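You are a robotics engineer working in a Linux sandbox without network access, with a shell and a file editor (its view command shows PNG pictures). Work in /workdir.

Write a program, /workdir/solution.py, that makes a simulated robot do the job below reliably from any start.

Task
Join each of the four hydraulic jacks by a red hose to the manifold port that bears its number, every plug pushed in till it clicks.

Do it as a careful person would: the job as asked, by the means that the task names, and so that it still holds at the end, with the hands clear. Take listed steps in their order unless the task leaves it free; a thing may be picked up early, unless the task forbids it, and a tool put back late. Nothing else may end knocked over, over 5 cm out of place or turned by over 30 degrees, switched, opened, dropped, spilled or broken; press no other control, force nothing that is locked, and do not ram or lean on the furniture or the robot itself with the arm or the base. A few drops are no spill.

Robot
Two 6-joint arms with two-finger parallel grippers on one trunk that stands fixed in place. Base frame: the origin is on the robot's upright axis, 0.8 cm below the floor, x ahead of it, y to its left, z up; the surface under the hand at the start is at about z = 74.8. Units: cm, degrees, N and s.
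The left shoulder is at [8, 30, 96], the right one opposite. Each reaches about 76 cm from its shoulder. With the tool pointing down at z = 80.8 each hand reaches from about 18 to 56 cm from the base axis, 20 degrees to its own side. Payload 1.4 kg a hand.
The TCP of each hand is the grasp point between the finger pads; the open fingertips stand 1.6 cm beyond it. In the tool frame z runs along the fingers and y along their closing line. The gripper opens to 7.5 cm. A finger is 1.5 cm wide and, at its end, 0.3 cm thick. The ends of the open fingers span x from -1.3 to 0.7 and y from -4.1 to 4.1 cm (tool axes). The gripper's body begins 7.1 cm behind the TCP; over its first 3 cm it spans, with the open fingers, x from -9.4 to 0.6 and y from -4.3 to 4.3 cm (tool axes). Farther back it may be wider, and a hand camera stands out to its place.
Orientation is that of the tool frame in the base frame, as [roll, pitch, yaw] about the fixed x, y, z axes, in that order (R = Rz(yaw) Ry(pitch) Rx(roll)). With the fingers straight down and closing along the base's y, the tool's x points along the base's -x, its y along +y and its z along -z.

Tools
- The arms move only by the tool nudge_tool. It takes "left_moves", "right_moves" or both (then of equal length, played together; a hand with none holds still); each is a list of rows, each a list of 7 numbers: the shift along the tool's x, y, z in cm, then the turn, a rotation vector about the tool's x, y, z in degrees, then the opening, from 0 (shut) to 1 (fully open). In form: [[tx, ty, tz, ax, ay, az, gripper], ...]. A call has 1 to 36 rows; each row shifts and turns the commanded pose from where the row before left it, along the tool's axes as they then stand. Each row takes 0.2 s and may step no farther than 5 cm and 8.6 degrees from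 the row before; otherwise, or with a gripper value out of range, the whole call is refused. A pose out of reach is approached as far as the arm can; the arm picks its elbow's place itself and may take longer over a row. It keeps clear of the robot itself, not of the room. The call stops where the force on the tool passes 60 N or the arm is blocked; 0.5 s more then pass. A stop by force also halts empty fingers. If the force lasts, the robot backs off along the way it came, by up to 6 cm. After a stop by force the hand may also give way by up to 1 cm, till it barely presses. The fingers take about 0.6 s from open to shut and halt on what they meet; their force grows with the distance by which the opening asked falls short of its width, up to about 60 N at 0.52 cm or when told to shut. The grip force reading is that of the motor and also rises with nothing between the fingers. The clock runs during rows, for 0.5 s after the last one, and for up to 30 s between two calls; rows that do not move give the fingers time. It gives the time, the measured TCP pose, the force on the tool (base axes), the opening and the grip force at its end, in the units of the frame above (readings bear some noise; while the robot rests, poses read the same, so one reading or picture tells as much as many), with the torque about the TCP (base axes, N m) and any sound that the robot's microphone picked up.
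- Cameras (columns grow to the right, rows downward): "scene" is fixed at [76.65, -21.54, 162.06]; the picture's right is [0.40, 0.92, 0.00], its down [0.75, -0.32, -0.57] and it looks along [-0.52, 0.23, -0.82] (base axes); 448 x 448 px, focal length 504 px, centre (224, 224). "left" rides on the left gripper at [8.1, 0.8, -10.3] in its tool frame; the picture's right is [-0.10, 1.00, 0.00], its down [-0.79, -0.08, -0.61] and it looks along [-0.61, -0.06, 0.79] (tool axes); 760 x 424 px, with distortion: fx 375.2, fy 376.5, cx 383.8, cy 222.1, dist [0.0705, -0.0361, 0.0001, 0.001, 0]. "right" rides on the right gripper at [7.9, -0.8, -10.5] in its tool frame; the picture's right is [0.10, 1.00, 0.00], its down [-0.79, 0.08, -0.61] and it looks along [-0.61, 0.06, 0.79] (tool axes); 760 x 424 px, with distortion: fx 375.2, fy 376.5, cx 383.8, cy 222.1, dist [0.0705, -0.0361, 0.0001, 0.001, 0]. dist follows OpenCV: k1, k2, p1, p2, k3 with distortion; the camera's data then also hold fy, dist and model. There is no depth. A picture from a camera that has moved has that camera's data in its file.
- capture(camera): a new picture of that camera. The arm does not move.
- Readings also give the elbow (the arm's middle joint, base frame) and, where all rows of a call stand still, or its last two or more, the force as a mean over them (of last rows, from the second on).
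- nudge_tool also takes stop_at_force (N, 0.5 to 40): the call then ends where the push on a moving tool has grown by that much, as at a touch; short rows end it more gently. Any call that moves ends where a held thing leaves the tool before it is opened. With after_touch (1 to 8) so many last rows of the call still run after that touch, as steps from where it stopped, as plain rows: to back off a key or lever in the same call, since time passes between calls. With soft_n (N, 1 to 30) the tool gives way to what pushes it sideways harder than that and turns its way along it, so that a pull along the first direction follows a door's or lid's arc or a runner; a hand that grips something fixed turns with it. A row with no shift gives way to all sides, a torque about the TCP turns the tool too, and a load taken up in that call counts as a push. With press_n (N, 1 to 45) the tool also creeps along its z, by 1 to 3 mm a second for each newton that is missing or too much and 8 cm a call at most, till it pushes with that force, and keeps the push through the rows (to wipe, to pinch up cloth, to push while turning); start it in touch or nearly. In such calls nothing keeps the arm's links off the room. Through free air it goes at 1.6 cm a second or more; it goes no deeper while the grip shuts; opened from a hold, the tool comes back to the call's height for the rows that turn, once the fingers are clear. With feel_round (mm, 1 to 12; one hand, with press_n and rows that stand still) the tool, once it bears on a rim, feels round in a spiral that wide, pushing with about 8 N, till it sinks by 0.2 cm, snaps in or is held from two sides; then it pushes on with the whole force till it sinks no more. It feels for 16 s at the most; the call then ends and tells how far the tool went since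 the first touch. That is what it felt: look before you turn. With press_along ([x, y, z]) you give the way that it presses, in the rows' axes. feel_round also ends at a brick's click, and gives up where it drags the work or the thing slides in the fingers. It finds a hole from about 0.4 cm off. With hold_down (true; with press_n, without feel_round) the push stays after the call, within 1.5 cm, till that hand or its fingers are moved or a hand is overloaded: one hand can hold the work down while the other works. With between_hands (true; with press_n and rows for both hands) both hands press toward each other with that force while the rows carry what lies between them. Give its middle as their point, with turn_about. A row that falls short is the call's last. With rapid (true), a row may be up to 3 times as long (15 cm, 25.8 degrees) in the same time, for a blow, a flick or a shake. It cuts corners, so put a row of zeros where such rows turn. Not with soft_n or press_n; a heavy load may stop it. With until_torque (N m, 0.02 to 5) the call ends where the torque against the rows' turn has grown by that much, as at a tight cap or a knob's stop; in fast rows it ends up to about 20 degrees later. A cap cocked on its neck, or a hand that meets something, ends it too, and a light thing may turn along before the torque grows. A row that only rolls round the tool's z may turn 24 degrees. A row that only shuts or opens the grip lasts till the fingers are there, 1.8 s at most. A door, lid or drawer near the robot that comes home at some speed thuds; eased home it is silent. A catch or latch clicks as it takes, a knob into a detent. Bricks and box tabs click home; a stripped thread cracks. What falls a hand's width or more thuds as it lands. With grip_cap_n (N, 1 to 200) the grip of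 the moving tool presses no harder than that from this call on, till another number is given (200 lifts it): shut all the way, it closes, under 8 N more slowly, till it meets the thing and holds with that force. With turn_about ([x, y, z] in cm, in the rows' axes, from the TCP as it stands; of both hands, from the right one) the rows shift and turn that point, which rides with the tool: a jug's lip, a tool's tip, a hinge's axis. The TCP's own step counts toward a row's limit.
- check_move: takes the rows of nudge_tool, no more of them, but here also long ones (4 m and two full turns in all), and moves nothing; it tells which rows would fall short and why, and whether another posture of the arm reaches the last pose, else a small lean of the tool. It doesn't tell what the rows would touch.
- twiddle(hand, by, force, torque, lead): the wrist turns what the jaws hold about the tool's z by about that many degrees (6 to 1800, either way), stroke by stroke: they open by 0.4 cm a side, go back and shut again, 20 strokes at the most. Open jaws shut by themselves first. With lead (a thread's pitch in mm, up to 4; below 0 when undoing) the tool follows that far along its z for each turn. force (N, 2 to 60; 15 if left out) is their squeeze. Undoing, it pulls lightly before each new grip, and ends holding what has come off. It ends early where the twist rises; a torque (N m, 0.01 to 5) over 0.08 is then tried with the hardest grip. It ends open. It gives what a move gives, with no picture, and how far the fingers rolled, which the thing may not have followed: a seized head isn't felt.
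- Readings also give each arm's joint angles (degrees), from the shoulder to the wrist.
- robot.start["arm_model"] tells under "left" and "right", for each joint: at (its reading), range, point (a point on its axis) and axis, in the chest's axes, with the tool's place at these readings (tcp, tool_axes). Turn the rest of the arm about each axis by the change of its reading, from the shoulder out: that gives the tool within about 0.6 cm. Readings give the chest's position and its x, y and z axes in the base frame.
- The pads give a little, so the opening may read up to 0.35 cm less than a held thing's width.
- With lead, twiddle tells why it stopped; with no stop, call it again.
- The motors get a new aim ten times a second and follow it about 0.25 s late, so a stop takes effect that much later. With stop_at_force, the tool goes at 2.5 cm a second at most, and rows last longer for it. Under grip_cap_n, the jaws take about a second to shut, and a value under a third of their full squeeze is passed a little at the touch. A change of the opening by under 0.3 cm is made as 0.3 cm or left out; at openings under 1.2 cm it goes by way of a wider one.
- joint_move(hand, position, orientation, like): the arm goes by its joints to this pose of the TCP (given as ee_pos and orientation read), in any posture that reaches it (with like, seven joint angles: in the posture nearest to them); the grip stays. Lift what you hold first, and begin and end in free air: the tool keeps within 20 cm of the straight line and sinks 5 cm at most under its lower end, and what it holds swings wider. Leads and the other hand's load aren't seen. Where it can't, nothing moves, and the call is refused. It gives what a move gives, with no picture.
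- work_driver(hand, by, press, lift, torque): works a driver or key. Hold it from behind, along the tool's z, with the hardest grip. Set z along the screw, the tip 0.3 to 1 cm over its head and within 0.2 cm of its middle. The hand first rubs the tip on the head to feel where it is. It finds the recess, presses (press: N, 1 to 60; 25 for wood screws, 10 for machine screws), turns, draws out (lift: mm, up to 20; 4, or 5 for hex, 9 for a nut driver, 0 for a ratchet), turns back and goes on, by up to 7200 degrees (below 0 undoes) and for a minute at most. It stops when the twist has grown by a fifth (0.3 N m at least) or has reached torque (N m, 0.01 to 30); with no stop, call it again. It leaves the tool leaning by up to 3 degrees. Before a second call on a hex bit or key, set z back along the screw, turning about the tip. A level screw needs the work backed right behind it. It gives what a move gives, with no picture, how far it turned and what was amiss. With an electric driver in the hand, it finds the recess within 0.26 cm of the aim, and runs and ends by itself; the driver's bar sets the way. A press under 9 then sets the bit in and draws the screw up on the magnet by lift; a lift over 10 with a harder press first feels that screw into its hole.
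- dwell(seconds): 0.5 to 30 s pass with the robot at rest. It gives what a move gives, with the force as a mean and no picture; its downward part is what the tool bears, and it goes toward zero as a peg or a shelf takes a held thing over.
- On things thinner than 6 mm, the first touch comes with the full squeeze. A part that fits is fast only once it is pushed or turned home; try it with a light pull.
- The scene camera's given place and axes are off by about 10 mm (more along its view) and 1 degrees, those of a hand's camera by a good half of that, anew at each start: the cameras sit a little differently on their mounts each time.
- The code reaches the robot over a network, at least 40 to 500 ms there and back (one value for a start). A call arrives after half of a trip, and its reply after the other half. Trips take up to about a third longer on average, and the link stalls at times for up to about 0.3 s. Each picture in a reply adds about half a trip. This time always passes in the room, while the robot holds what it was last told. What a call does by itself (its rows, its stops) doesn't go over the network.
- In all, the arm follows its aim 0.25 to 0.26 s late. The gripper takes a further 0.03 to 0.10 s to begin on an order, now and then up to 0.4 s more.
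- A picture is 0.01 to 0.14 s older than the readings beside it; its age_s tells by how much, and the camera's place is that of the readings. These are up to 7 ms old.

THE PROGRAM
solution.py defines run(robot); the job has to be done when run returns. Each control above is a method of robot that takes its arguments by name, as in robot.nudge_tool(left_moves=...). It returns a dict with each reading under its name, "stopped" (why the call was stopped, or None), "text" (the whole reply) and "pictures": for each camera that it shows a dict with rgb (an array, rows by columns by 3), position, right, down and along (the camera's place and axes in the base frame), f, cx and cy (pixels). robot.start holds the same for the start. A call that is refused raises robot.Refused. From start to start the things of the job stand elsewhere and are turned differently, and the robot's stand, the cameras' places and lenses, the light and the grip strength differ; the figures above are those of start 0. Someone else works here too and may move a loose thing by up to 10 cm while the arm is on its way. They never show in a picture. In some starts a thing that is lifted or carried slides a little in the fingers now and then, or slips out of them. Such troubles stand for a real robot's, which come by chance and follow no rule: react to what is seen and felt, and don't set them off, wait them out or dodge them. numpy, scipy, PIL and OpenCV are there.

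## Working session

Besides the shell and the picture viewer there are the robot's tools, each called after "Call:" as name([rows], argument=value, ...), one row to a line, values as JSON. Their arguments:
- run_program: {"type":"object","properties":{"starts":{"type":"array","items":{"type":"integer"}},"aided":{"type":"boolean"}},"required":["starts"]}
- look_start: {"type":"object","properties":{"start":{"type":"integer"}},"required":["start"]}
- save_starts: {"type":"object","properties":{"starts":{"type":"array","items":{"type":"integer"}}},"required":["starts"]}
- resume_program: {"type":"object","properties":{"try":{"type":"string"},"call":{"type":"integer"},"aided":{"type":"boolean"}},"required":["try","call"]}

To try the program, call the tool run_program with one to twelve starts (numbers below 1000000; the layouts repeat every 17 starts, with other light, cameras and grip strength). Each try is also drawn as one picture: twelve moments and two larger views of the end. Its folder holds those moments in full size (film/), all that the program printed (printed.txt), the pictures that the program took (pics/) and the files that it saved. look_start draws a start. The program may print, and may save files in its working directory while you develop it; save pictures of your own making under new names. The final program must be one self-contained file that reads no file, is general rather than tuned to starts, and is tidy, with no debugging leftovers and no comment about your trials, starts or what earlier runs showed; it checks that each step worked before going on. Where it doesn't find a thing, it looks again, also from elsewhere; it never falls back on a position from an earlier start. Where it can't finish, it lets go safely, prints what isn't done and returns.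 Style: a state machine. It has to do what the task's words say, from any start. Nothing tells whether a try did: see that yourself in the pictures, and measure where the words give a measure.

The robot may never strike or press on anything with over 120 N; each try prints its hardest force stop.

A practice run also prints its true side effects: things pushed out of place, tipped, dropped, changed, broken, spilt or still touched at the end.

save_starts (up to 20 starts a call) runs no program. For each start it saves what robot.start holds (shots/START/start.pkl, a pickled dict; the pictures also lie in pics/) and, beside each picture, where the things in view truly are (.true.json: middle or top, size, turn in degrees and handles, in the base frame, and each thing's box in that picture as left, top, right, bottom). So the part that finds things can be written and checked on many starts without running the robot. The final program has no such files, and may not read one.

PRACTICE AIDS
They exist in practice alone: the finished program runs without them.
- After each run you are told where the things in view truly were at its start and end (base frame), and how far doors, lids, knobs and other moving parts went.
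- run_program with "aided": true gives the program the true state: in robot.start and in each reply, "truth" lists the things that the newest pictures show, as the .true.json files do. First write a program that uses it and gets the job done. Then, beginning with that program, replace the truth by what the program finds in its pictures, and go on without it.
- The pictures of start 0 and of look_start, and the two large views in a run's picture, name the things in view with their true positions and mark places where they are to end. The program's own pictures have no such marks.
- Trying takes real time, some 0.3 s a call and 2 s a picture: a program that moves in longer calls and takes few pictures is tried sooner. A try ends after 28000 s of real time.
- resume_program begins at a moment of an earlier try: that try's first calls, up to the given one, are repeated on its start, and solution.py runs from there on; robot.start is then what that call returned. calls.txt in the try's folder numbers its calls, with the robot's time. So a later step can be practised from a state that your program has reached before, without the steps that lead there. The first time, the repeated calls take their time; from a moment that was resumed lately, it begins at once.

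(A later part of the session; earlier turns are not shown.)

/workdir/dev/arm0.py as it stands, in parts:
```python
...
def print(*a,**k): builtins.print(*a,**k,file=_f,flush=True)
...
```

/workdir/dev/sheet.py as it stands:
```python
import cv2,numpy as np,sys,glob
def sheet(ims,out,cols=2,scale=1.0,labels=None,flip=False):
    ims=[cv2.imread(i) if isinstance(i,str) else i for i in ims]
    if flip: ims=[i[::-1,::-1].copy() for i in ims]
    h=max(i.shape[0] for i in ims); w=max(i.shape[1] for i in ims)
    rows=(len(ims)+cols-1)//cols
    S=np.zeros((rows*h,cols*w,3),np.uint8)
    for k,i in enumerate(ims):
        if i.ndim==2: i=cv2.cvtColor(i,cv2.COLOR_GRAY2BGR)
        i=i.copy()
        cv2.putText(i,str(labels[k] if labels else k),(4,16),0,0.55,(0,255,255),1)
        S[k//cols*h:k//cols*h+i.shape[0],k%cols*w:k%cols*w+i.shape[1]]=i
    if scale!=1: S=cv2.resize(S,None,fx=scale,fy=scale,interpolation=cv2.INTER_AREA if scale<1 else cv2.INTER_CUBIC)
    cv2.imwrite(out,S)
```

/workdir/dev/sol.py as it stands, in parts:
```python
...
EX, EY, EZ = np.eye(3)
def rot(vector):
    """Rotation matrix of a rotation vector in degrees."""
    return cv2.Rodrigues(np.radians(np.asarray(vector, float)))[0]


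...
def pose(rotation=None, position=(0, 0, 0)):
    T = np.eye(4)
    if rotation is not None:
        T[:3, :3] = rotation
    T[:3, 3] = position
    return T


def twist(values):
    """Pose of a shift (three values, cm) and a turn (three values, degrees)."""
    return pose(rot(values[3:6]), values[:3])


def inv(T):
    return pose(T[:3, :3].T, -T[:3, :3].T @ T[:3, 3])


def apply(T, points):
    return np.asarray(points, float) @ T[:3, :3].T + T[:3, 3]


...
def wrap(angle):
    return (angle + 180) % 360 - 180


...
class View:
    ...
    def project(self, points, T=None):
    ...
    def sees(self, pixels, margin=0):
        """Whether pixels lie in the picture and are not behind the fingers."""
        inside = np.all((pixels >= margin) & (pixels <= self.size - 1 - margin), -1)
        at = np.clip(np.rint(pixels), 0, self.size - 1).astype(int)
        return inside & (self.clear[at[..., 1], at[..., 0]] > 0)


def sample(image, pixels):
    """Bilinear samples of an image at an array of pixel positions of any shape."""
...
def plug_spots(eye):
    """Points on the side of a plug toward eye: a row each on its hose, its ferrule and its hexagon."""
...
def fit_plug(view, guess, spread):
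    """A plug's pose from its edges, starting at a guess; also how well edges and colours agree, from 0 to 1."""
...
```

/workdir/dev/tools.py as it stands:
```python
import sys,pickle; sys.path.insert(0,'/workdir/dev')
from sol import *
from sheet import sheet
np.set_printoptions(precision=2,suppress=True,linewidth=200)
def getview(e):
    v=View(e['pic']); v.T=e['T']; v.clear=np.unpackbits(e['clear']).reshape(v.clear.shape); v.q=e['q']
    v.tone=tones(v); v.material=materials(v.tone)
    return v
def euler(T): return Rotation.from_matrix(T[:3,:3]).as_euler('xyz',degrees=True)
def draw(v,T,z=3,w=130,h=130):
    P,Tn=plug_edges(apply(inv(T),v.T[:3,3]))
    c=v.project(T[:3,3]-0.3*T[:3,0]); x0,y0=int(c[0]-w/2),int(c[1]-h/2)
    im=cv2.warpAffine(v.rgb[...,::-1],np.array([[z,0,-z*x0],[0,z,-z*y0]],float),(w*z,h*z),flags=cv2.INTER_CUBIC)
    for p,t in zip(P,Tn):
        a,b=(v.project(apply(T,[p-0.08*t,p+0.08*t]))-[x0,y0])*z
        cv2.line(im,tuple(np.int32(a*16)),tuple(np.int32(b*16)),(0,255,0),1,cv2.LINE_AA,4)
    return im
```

View /workdir/v/a.png

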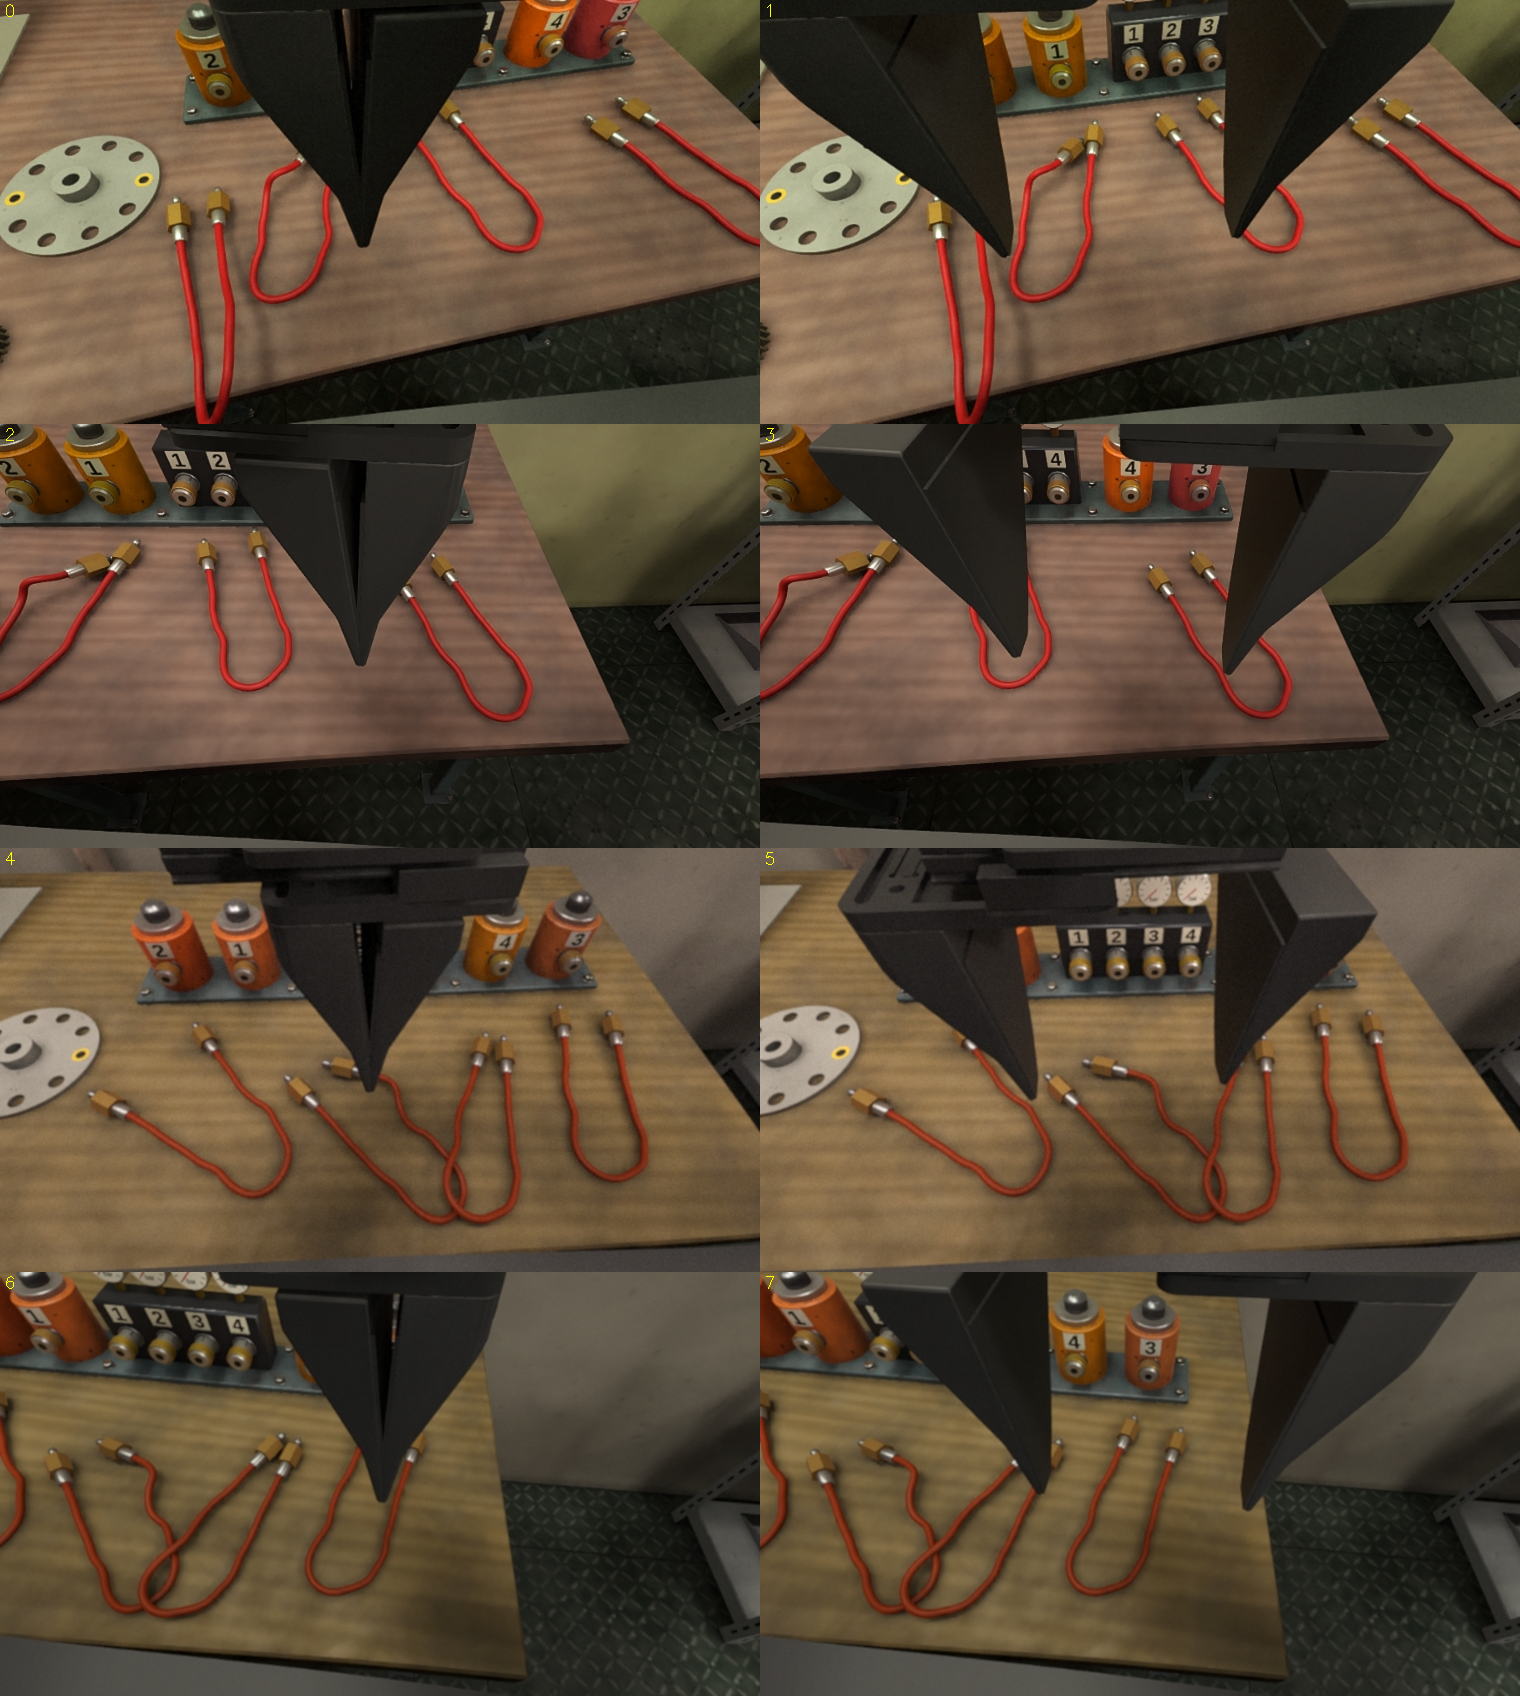

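Call:
run_program(starts=[9,10,11,12,13,14,15,16], aided=true)

```text
start 9: the program ran to its end; ended at 50 s after 38 calls; force stops 0; side effects: none; picture: runs/009_start9/film.png
truly, at the start (base frame, cm): red hydraulic hose middle [33.0, 36.6, 74.8]; hose plug middle [44.1, 32.3, 75.2], turned -96.0 degrees; hose plug middle [44.8, 38.3, 75.2], turned -96.0 degrees; red hydraulic hose middle [27.2, 19.7, 74.8]; hose plug middle [38.7, 18.2, 75.2], turned -80.0 degrees; hose plug middle [38.7, 22.6, 75.2], turned -92.0 degrees; red hydraulic hose middle [31.3, 7.1, 74.8]; hose plug middle [42.1, 13.0, 75.2], turned -78.0 degrees; hose plug middle [43.2, 3.5, 75.2], turned -92.0 degrees; red hydraulic hose middle [31.8, -4.6, 74.8]; hose plug middle [43.1, -8.9, 75.2], turned -127.0 degrees; hose plug middle [38.5, -14.6, 75.2], turned -130.0 degrees; top plate middle [43.1, 49.3, 75.4], turned -92.0 degrees; gear wheel middle [27.8, 55.3, 75.0], turned -72.0 degrees; filter candle middle [34.3, 62.3, 81.4], turned -92.0 degrees; filter candle middle [39.9, 62.1, 81.4], turned -92.0 degrees
truly, at the end (base frame, cm): red hydraulic hose middle [33.0, 36.6, 74.8]; hose plug middle [44.1, 32.3, 75.2], turned -96.0 degrees; hose plug middle [44.8, 38.3, 75.2], turned -96.0 degrees; red hydraulic hose middle [27.2, 19.7, 74.8]; hose plug middle [38.7, 18.2, 75.2], turned -80.0 degrees; hose plug middle [38.7, 22.6, 75.2], turned -92.0 degrees; red hydraulic hose middle [31.3, 7.1, 74.8]; hose plug middle [42.1, 13.0, 75.2], turned -78.0 degrees; hose plug middle [43.2, 3.5, 75.2], turned -92.0 degrees; red hydraulic hose middle [31.8, -4.6, 74.8]; hose plug middle [43.1, -8.9, 75.2], turned -127.0 degrees; hose plug middle [38.5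, -14.6, 75.2], turned -130.0 degrees; top plate middle [43.1, 49.3, 75.4], turned -92.0 degrees

start 10: the program ran to its end; ended at 42 s after 34 calls; force stops 0; side effects: none; picture: runs/009_start10/film.png
truly, at the start (base frame, cm): red hydraulic hose middle [28.0, 30.4, 74.2]; hose plug middle [39.3, 33.9, 74.7], turned -58.0 degrees; hose plug middle [36.1, 39.0, 74.7], turned -58.0 degrees; red hydraulic hose middle [26.3, 12.1, 74.2]; hose plug middle [38.0, 12.7, 74.7], turned -68.0 degrees; hose plug middle [36.8, 16.8, 74.7], turned -82.0 degrees; red hydraulic hose middle [27.1, 1.9, 74.2]; hose plug middle [36.7, 8.7, 74.7], turned -69.0 degrees; hose plug middle [38.9, 3.1, 74.7], turned -69.0 degrees; red hydraulic hose middle [29.2, -21.2, 74.2]; hose plug middle [32.6, -8.3, 74.7], turned -32.0 degrees; hose plug middle [42.2, -18.9, 74.7], turned -62.0 degrees; top plate middle [35.1, 54.7, 74.8], turned -82.0 degrees
truly, at the end (base frame, cm): red hydraulic hose middle [28.0, 30.4, 74.2]; hose plug middle [39.3, 33.9, 74.7], turned -58.0 degrees; hose plug middle [36.1, 39.0, 74.7], turned -58.0 degrees; red hydraulic hose middle [26.3, 12.1, 74.2]; hose plug middle [38.0, 12.7, 74.7], turned -68.0 degrees; hose plug middle [36.8, 16.8, 74.7], turned -82.0 degrees; red hydraulic hose middle [27.1, 1.9, 74.2]; hose plug middle [36.7, 8.7, 74.7], turned -69.0 degrees; hose plug middle [38.9, 3.1, 74.7], turned -69.0 degrees; red hydraulic hose middle [29.2, -21.2, 74.2]; hose plug middle [32.6, -8.3, 74.7], turned -32.0 degrees; hose plug middle [42.2, -18.9, 74.7], turned -62.0 degrees; top plate middle [35.1, 54.7, 74.8], turned -82.0 degrees

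start 11: the program ran to its end; ended at 47 s after 34 calls; force stops 0; side effects: none; picture: runs/009_start11/film.png
truly, at the start (base frame, cm): red hydraulic hose middle [28.6, 17.9, 75.4]; hose plug middle [40.5, 17.6, 75.8], turned -77.0 degrees; hose plug middle [39.1, 23.5, 75.8], turned -77.0 degrees; red hydraulic hose middle [27.6, 0.4, 75.4]; hose plug middle [39.1, 3.6, 75.8], turned -60.0 degrees; hose plug middle [36.0, 8.7, 75.8], turned -60.0 degrees; red hydraulic hose middle [37.0, -9.3, 75.4]; hose plug middle [46.6, -0.4, 75.8], turned -69.0 degrees; hose plug middle [49.4, -13.3, 75.8], turned -86.0 degrees; red hydraulic hose middle [26.8, -29.6, 75.4]; hose plug middle [36.5, -22.8, 75.8], turned -70.0 degrees; hose plug middle [38.6, -28.5, 75.8], turned -70.0 degrees; top plate middle [36.9, 37.7, 76.0], turned -80.0 degrees; filter candle middle [25.6, 48.6, 82.0], turned -80.0 degrees; gear wheel middle [20.7, 40.4, 75.6], turned -60.0 degrees; candle holder middle [27.8, 51.8, 76.1], turned -80.0 degrees
truly, at the end (base frame, cm): red hydraulic hose middle [28.6, 17.9, 75.4]; hose plug middle [40.5, 17.6, 75.8], turned -77.0 degrees; hose plug middle [39.1, 23.5, 75.8], turned -77.0 degrees; red hydraulic hose middle [27.6, 0.4, 75.4]; hose plug middle [39.1, 3.6, 75.8], turned -60.0 degrees; hose plug middle [36.0, 8.7, 75.8], turned -60.0 degrees; red hydraulic hose middle [37.0, -9.3, 75.4]; hose plug middle [46.6, -0.4, 75.8], turned -69.0 degrees; hose plug middle [49.4, -13.3, 75.8], turned -86.0 degrees; red hydraulic hose middle [26.8, -29.6, 75.4]; hose plug middle [36.5, -22.8, 75.8], turned -70.0 degrees; hose plug middle [38.6, -28.5, 75.8], turned -70.0 degrees; filter candle middle [25.6, 48.6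, 82.0], turned -80.0 degrees; filter candle middle [31.1, 49.5, 82.0], turned -80.0 degrees; gear wheel middle [20.7, 40.4, 75.6], turned -60.0 degrees; filter candle middle [24.6, 54.1, 82.0], turned -80.0 degrees

start 12: the program ran to its end; ended at 43 s after 34 calls; force stops 0; side effects: none; picture: runs/009_start12/film.png
truly, at the start (base frame, cm): red hydraulic hose middle [27.6, 24.4, 73.6]; hose plug middle [39.5, 24.6, 74.1], turned -74.0 degrees; hose plug middle [37.8, 30.4, 74.1], turned -74.0 degrees; red hydraulic hose middle [25.9, 15.7, 73.6]; hose plug middle [36.7, 10.9, 74.1], turned -99.0 degrees; hose plug middle [37.7, 16.8, 74.1], turned -99.0 degrees; red hydraulic hose middle [34.9, -10.0, 73.6]; hose plug middle [39.5, 0.8, 74.1], turned -40.0 degrees; hose plug middle [44.7, -2.9, 74.1], turned -37.0 degrees; red hydraulic hose middle [29.1, -21.2, 73.6]; hose plug middle [41.3, -18.3, 74.1], turned -93.0 degrees; hose plug middle [39.0, -28.7, 74.1], turned -111.0 degrees
truly, at the end (base frame, cm): red hydraulic hose middle [27.6, 24.4, 73.6]; hose plug middle [39.5, 24.6, 74.1], turned -74.0 degrees; hose plug middle [37.8, 30.4, 74.1], turned -74.0 degrees; red hydraulic hose middle [25.9, 15.7, 73.6]; hose plug middle [36.7, 10.9, 74.1], turned -99.0 degrees; hose plug middle [37.7, 16.8, 74.1], turned -99.0 degrees; red hydraulic hose middle [34.9, -10.0, 73.6]; hose plug middle [39.5, 0.8, 74.1], turned -40.0 degrees; hose plug middle [44.7, -2.9, 74.1], turned -37.0 degrees; red hydraulic hose middle [29.1, -21.2, 73.6]; hose plug middle [41.3, -18.3, 74.1], turned -93.0 degrees; hose plug middle [39.0, -28.7, 74.1], turned -111.0 degrees; gear wheel middle [23.2, 48.2, 73.8], turned -66.0 degrees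; top plate middle [39.0, 43.8, 74.2], turned -86.0 degrees

start 13: the program ran to its end; ended at 41 s after 34 calls; force stops 0; side effects: none; picture: runs/009_start13/film.png
truly, at the start (base frame, cm): red hydraulic hose middle [27.2, 25.1, 73.7]; hose plug middle [35.3, 16.4, 74.1], turned -122.0 degrees; hose plug middle [38.5, 21.5, 74.1], turned -122.0 degrees; red hydraulic hose middle [33.3, 2.2, 73.7]; hose plug middle [44.7, -0.9, 74.1], turned -90.0 degrees; hose plug middle [44.8, 5.1, 74.1], turned -91.0 degrees; red hydraulic hose middle [33.5, -15.5, 73.7]; hose plug middle [43.2, -5.6, 74.1], turned -58.0 degrees; hose plug middle [45.2, -22.8, 74.1], turned -107.0 degrees; red hydraulic hose middle [23.8, -23.4, 73.7]; hose plug middle [35.5, -25.0, 74.1], turned -112.0 degrees; hose plug middle [33.3, -30.5, 74.1], turned -112.0 degrees; top plate middle [44.9, 37.9, 74.3], turned -94.0 degrees; gear wheel middle [29.9, 44.5, 73.9], turned -74.0 degrees; filter candle middle [42.1, 50.9, 80.3], turned -94.0 degrees
truly, at the end (base frame, cm): red hydraulic hose middle [27.2, 25.1, 73.7]; hose plug middle [35.3, 16.4, 74.1], turned -122.0 degrees; hose plug middle [38.5, 21.5, 74.1], turned -122.0 degrees; red hydraulic hose middle [33.3, 2.2, 73.7]; hose plug middle [44.7, -0.9, 74.1], turned -90.0 degrees; hose plug middle [44.8, 5.1, 74.1], turned -91.0 degrees; red hydraulic hose middle [33.5, -15.5, 73.7]; hose plug middle [43.2, -5.6, 74.1], turned -58.0 degrees; hose plug middle [45.2, -22.8, 74.1], turned -107.0 degrees; red hydraulic hose middle [23.8, -23.4, 73.7]; hose plug middle [35.5, -25.0, 74.1], turned -112.0 degrees; hose plug middle [33.3, -30.5, 74.1], turned -112.0 degrees; top plate middle [44.9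, 37.9, 74.3], turned -94.0 degrees

start 14: the program ran to its end; ended at 50 s after 34 calls; force stops 0; side effects: none; picture: runs/009_start14/film.png
truly, at the start (base frame, cm): red hydraulic hose middle [27.3, 10.0, 74.9]; hose plug middle [38.8, 12.2, 75.1], turned -66.0 degrees; hose plug middle [36.8, 16.8, 75.1], turned -68.0 degrees; red hydraulic hose middle [24.6, 2.0, 75.1]; hose plug middle [32.4, -6.8, 75.1], turned -122.0 degrees; hose plug middle [35.9, -1.9, 75.1], turned -123.0 degrees; red hydraulic hose middle [31.1, -6.4, 74.6]; hose plug middle [42.3, -10.2, 75.1], turned -123.0 degrees; hose plug middle [39.1, -15.2, 75.1], turned -123.0 degrees; red hydraulic hose middle [24.3, -26.9, 74.6]; hose plug middle [36.0, -28.9, 75.1], turned -115.0 degrees; hose plug middle [33.5, -34.4, 75.1], turned -115.0 degrees; filter candle middle [43.0, 45.3, 81.3], turned -103.0 degrees; gear wheel middle [35.4, 39.6, 74.8], turned -83.0 degrees; filter candle middle [48.5, 44.0, 81.3], turned -103.0 degrees; filter candle middle [44.2, 50.7, 81.3], turned -103.0 degrees
truly, at the end (base frame, cm): red hydraulic hose middle [27.3, 10.0, 74.9]; hose plug middle [38.8, 12.2, 75.1], turned -66.0 degrees; hose plug middle [36.8, 16.8, 75.1], turned -68.0 degrees; red hydraulic hose middle [24.6, 2.0, 75.1]; hose plug middle [32.4, -6.8, 75.1], turned -122.0 degrees; hose plug middle [35.9, -1.9, 75.1], turned -123.0 degrees; red hydraulic hose middle [31.1, -6.4, 74.6]; hose plug middle [42.3, -10.2, 75.1], turned -123.0 degrees; hose plug middle [39.1, -15.2, 75.1], turned -123.0 degrees; red hydraulic hose middle [24.3, -26.9, 74.6]; hose plug middle [36.0, -28.9, 75.1], turned -115.0 degrees; hose plug middle [33.5, -34.4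, 75.1], turned -115.0 degrees; gear wheel middle [35.4, 39.6, 74.8], turned -83.0 degrees; filter candle middle [43.0, 45.3, 81.3], turned -103.0 degrees; filter candle middle [44.2, 50.7, 81.3], turned -103.0 degrees; filter candle middle [48.5, 44.0, 81.3], turned -103.0 degrees

start 15: the program ran to its end; ended at 51 s after 34 calls; force stops 0; side effects: none; picture: runs/009_start15/film.png
truly, at the start (base frame, cm): red hydraulic hose middle [30.1, 27.3, 74.6]; hose plug middle [37.7, 17.7, 75.0], turned -128.0 degrees; hose plug middle [41.9, 24.7, 75.0], turned -117.0 degrees; red hydraulic hose middle [36.8, -1.0, 75.3]; hose plug middle [47.3, 4.7, 75.1], turned -49.0 degrees; hose plug middle [43.8, 8.3, 75.0], turned -51.0 degrees; red hydraulic hose middle [35.8, -3.8, 74.6]; hose plug middle [47.7, -2.6, 75.0], turned -98.0 degrees; hose plug middle [46.6, -8.6, 75.0], turned -99.0 degrees; red hydraulic hose middle [29.9, -29.2, 74.6]; hose plug middle [41.1, -25.1, 75.0], turned -85.0 degrees; hose plug middle [41.6, -31.1, 75.0], turned -85.0 degrees; filter candle middle [38.8, 48.7, 81.2], turned -94.0 degrees; gear wheel middle [32.1, 41.9, 74.8], turned -74.0 degrees; filter candle middle [44.4, 48.2, 81.2], turned -94.0 degrees; top plate middle [47.2, 35.3, 75.2], turned -94.0 degrees
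truly, at the end (base frame, cm): red hydraulic hose middle [30.1, 27.3, 74.6]; hose plug middle [37.7, 17.7, 75.0], turned -128.0 degrees; hose plug middle [41.9, 24.7, 75.0], turned -117.0 degrees; red hydraulic hose middle [36.8, -1.0, 75.3]; hose plug middle [47.3, 4.7, 75.1], turned -49.0 degrees; hose plug middle [43.8, 8.3, 75.0], turned -51.0 degrees; red hydraulic hose middle [35.8, -3.8, 74.6]; hose plug middle [47.7, -2.6, 75.0], turned -98.0 degrees; hose plug middle [46.6, -8.6, 75.0], turned -99.0 degrees; red hydraulic hose middle [29.9, -29.2, 74.6]; hose plug middle [41.1, -25.1, 75.0], turned -85.0 degrees; hose plug middle [41.6, -31.1, 75.0], turned -85.0 degrees; gear wheel middle [32.1, 41.9, 74.8], turned -74.0 degrees; filter candle middle [44.4, 48.2, 81.2], turned -94.0 degrees; filter candle middle [44.8, 53.8, 81.2], turned -94.0 degrees; candle holder middle [41.8, 51.2, 75.3], turned -94.0 degrees

start 16: the program ran to its end; ended at 42 s after 34 calls; force stops 0; side effects: none; picture: runs/009_start16/film.png
truly, at the start (base frame, cm): red hydraulic hose middle [30.0, 24.4, 74.3]; hose plug middle [41.5, 21.6, 74.7], turned -89.0 degrees; hose plug middle [41.4, 27.6, 74.7], turned -89.0 degrees; red hydraulic hose middle [29.6, 1.8, 74.3]; hose plug middle [41.2, 4.1, 74.7], turned -64.0 degrees; hose plug middle [38.6, 9.5, 74.7], turned -64.0 degrees; red hydraulic hose middle [29.4, -6.8, 74.6]; hose plug middle [40.3, -2.1, 74.7], turned -80.0 degrees; hose plug middle [40.6, -5.9, 74.7], turned -70.0 degrees; red hydraulic hose middle [26.6, -10.4, 74.4]; hose plug middle [37.5, -15.4, 74.8], turned -129.0 degrees; hose plug middle [33.6, -19.8, 74.7], turned -127.0 degrees; top plate middle [37.1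, 43.6, 74.9], turned -84.0 degrees; gear wheel middle [21.1, 47.5, 74.5], turned -64.0 degrees
truly, at the end (base frame, cm): red hydraulic hose middle [30.0, 24.4, 74.3]; hose plug middle [41.5, 21.6, 74.7], turned -89.0 degrees; hose plug middle [41.4, 27.6, 74.7], turned -89.0 degrees; red hydraulic hose middle [29.6, 1.8, 74.3]; hose plug middle [41.2, 4.1, 74.7], turned -64.0 degrees; hose plug middle [38.6, 9.5, 74.7], turned -64.0 degrees; red hydraulic hose middle [29.4, -6.8, 74.6]; hose plug middle [40.3, -2.1, 74.7], turned -80.0 degrees; hose plug middle [40.6, -5.9, 74.7], turned -70.0 degrees; red hydraulic hose middle [26.6, -10.4, 74.4]; hose plug middle [37.5, -15.4, 74.8], turned -129.0 degrees; hose plug middle [33.6, -19.8, 74.7], turned -127.0 degrees; filter candle middle [26.6, 55.3, 80.9], turned -84.0 degrees; gear wheel middle [21.1, 47.5, 74.5], turned -64.0 degrees; filter candle middle [32.1, 55.8, 80.9], turned -84.0 degrees; top plate middle [37.1, 43.6, 74.9], turned -84.0 degrees
```

```bash
cd /workdir; cat >> dev/tools.py <<'EOF'
import glob
def loadrun(s):
    return pickle.load(open(glob.glob(f'/workdir/runs/00[89]_start{s}/log.pkl')[0],'rb'))
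def true_plugs(L,side=None):
    """truth plugs in rig frame (approx), with hose index"""
    best=max((e['truth'] for e in L),key=lambda t:sum(x['name']=='hose plug' for x in t))
    x=np.mean([[f for f in L if f['side']==s][-1]['x'][:6] for s in ([side] if side else ('left','right'))],0); B=twist(x)
    out=[];k=-1
    for t in best:
        if t['name']=='red hydraulic hose': k+=1
        if t['name']=='hose plug':
            h=wrap(2*(t['yaw']+90+x[5]))/2; c=apply(B,t['centre']); 
            out.append((pose(rot(EZ*h),[c[0],c[1],-3.8+t['foot_top_z'][1]-min(u['foot_top_z'][1] for u in best if u['name']=='hose plug')]),k,t))
    return out
EOF
cat > dev/t_col.py <<'EOF'
from tools import *
for s in range(17):
    st,L=loadrun(s)
    for side in ('left','right'):
        C=[];tb=[]
        for e in L:
            if e['side']!=side or e['n']<3: continue
            v=getview(e)
            for T,k,t in true_plugs(L,side):
                if not v.sees(v.project(apply(T,[[-4,0,0],[2,0,0]])),5).all(): continue
                T,q=fit_plug(v,T,[0.6,0.6,0.15,2,2,3])
                if v.dbg[0]>0.7:
                    sp=plug_spots(apply(inv(T),v.T[:3,3])); C.append(np.median(sample(v.tone,v.project(apply(T,sp))),1)); tb.append(sample(v.tone,v.project(apply(T,[[3.5,1.5,-1]])))[0])
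        if C: C=np.array(C); m=np.median(C,0); print(s,side[0],len(C),'hose',m[0],'fer',m[1],'hex',m[2],'table',np.median(tb,0),[e['n'] for e in L if e['side']==side])
EOF
python3 dev/t_col.py
```

```text
0 l 14 hose [4.5  1.39 0.02] fer [4.85 0.2  0.19] hex [4.65 0.43 1.02] table [4.75 0.32 0.5 ] [0, 10, 5, 0, 2, 4]
0 r 23 hose [ 4.56  1.35 -0.05] fer [4.94 0.2  0.16] hex [4.81 0.41 0.93] table [4.83 0.3  0.43] [0, 12, 8, 8, 6, 6]
1 l 15 hose [4.3  1.75 0.26] fer [4.68 0.14 0.34] hex [4.52 0.41 1.17] table [4.7  0.33 0.35] [0, 9, 3, 3, 2, 5]
1 r 10 hose [4.22 1.69 0.18] fer [4.62 0.2  0.26] hex [4.51 0.47 0.97] table [4.65 0.39 0.25] [0, 11, 0, 0, 5, 5]
2 l 14 hose [4.25 1.37 0.38] fer [4.65 0.13 0.38] hex [4.34 0.38 1.73] table [4.56 0.29 0.66] [0, 13, 7, 4, 4, 4]
2 r 15 hose [4.25 1.73 0.29] fer [4.68 0.3  0.39] hex [4.3  0.6  1.88] table [4.61 0.5  0.66] [0, 12, 5, 0, 0, 6]
3 l 26 hose [ 4.32  1.52 -0.12] fer [4.6  0.24 0.11] hex [4.46 0.53 0.71] table [4.74 0.45 0.5 ] [0, 13, 5, 4, 6, 5]
3 r 9 hose [ 4.27  1.54 -0.15] fer [4.58 0.18 0.08] hex [4.47 0.45 0.74] table [4.72 0.39 0.47] [0, 10, 0, 0, 7, 7]
4 l 14 hose [4.36 1.37 0.52] fer [4.79 0.04 0.18] hex [4.59 0.38 1.13] table [4.92 0.11 0.45] [0, 13, 6, 8, 2, 5]
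4 r 24 hose [4.28 1.35 0.63] fer [4.83 0.02 0.27] hex [4.65 0.32 1.25] table [4.95 0.07 0.5 ] [0, 14, 8, 8, 0, 6]
5 l 12 hose [4.27 1.68 0.49] fer [4.68 0.29 0.13] hex [4.5  0.61 1.04] table [4.79 0.47 0.28] [3, 0, 0, 0, 4, 3, 0, 2]
5 r 18 hose [4.2  1.51 0.58] fer [4.75 0.25 0.14] hex [4.55 0.48 0.96] table [4.81 0.39 0.23] [0, 10, 4, 0, 5, 7]
6 l 23 hose [4.26 1.13 0.62] fer [4.57 0.22 0.16] hex [4.43 0.48 0.81] table [4.67 0.3  0.56] [0, 12, 7, 4, 3, 4]
6 r 18 hose [4.13 1.15 0.74] fer [4.54 0.15 0.19] hex [4.38 0.42 0.9 ] table [4.59 0.24 0.61] [0, 13, 10, 6, 3, 5]
7 l 21 hose [4.41 1.46 0.44] fer [4.71 0.28 0.21] hex [4.54 0.5  1.07] table [4.82 0.43 0.81] [0, 13, 4, 4, 2, 7]
7 r 14 hose [4.06 1.57 0.1 ] fer [4.36 0.22 0.14] hex [4.23 0.52 0.92] table [4.53 0.42 0.69] [0, 10, 2, 0, 4, 5]
8 l 17 hose [ 4.47  1.24 -0.04] fer [4.8  0.16 0.21] hex [4.64 0.45 1.07] table [4.98 0.43 0.38] [0, 12, 6, 3, 4, 6]
8 r 19 hose [4.37 1.54 0.03] fer [4.74 0.28 0.24] hex [4.53 0.57 1.34] table [4.95 0.58 0.49] [0, 14, 10, 9, 2, 5]Traceback (most recent call last):
  File "/workdir/dev/t_col.py", line 12, in <module>
    if v.dbg[0]>0.7:
       ^^^^^
AttributeError: 'View' object has no attribute 'dbg'
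```

```bash
cd /workdir; sed -i 's/if v.dbg\[0\]>0.7:/if q>0 and v.dbg[0]>0.7:/; s/for s in range(17)/for s in range(9,17)/' dev/t_col.py; python3 dev/t_col.py; python3 -c "
import sys; sys.path.insert(0,'dev')
from tools import *
ims=[]
for s in (5,9,14,16):
    st,L=loadrun(s)
    ims+=[np.asarray(e['pic']['rgb'])[...,::-1] for e in L if e['tag']=='survey']
sheet(ims,'v/a.png',2,1,None,True)
"
```

```text
9 r 16 hose [4.2  1.46 0.76] fer [4.63 0.31 0.27] hex [4.46 0.54 1.11] table [4.8  0.41 0.36] [0, 13, 9, 6, 2, 5]
10 l 20 hose [ 4.17  1.83 -0.2 ] fer [4.42 0.13 0.23] hex [4.26 0.37 1.38] table [4.77 0.23 0.48] [0, 13, 6, 9, 2, 7]
10 r 21 hose [ 4.08  1.61 -0.06] fer [4.38 0.16 0.21] hex [4.23 0.4  1.24] table [4.65 0.25 0.46] [0, 12, 9, 5, 5, 4]
11 l 16 hose [4.09 1.48 0.32] fer [4.57 0.26 0.21] hex [4.39 0.59 1.02] table [4.48 0.3  0.81] [0, 11, 4, 2, 3, 3]
11 r 24 hose [4.1  1.3  0.59] fer [4.57 0.21 0.24] hex [4.4  0.5  1.11] table [4.57 0.23 0.85] [0, 13, 5, 6, 4, 6]
12 l 25 hose [4.23 1.49 0.28] fer [4.66 0.19 0.22] hex [4.46 0.41 1.43] table [4.76 0.5  0.26] [0, 12, 7, 4, 6, 8]
12 r 25 hose [4.12 1.6  0.46] fer [4.7  0.32 0.25] hex [4.44 0.51 1.6 ] table [4.79 0.64 0.3 ] [0, 14, 6, 4, 4, 4]
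13 l 27 hose [4.22 1.74 0.14] fer [4.6  0.2  0.25] hex [4.45 0.46 1.03] table [4.6  0.22 0.54] [0, 14, 9, 8, 6, 5]
13 r 24 hose [ 4.36  1.73 -0.09] fer [4.68 0.21 0.18] hex [4.49 0.5  0.86] table [4.59 0.27 0.45] [0, 10, 5, 3, 4, 4]
14 l 16 hose [4.   1.69 0.26] fer [4.38 0.19 0.15] hex [4.2  0.49 0.77] table [4.29 0.39 0.69] [0, 13, 10, 5, 3, 2]
14 r 19 hose [4.11 1.59 0.64] fer [4.68 0.2  0.14] hex [4.53 0.46 0.88] table [4.52 0.37 0.71] [0, 12, 6, 5, 2, 5]
15 l 20 hose [4.11 1.71 0.02] fer [4.54 0.16 0.37] hex [4.32 0.37 1.64] table [4.77 0.29 0.3 ] [0, 14, 8, 9, 0, 4]
15 r 18 hose [4.29 1.62 0.06] fer [4.67 0.15 0.32] hex [4.38 0.38 1.62] table [4.85 0.28 0.29] [0, 11, 5, 6, 5, 4]
16 l 20 hose [4.33 1.21 0.22] fer [4.58 0.06 0.21] hex [4.41 0.32 0.95] table [4.8  0.36 0.32] [0, 12, 5, 8, 7, 3]
16 r 23 hose [4.21 1.52 0.16] fer [4.54 0.18 0.2 ] hex [4.35 0.47 1.06] table [4.82 0.49 0.3 ] [0, 13, 8, 7, 0, 5]
```

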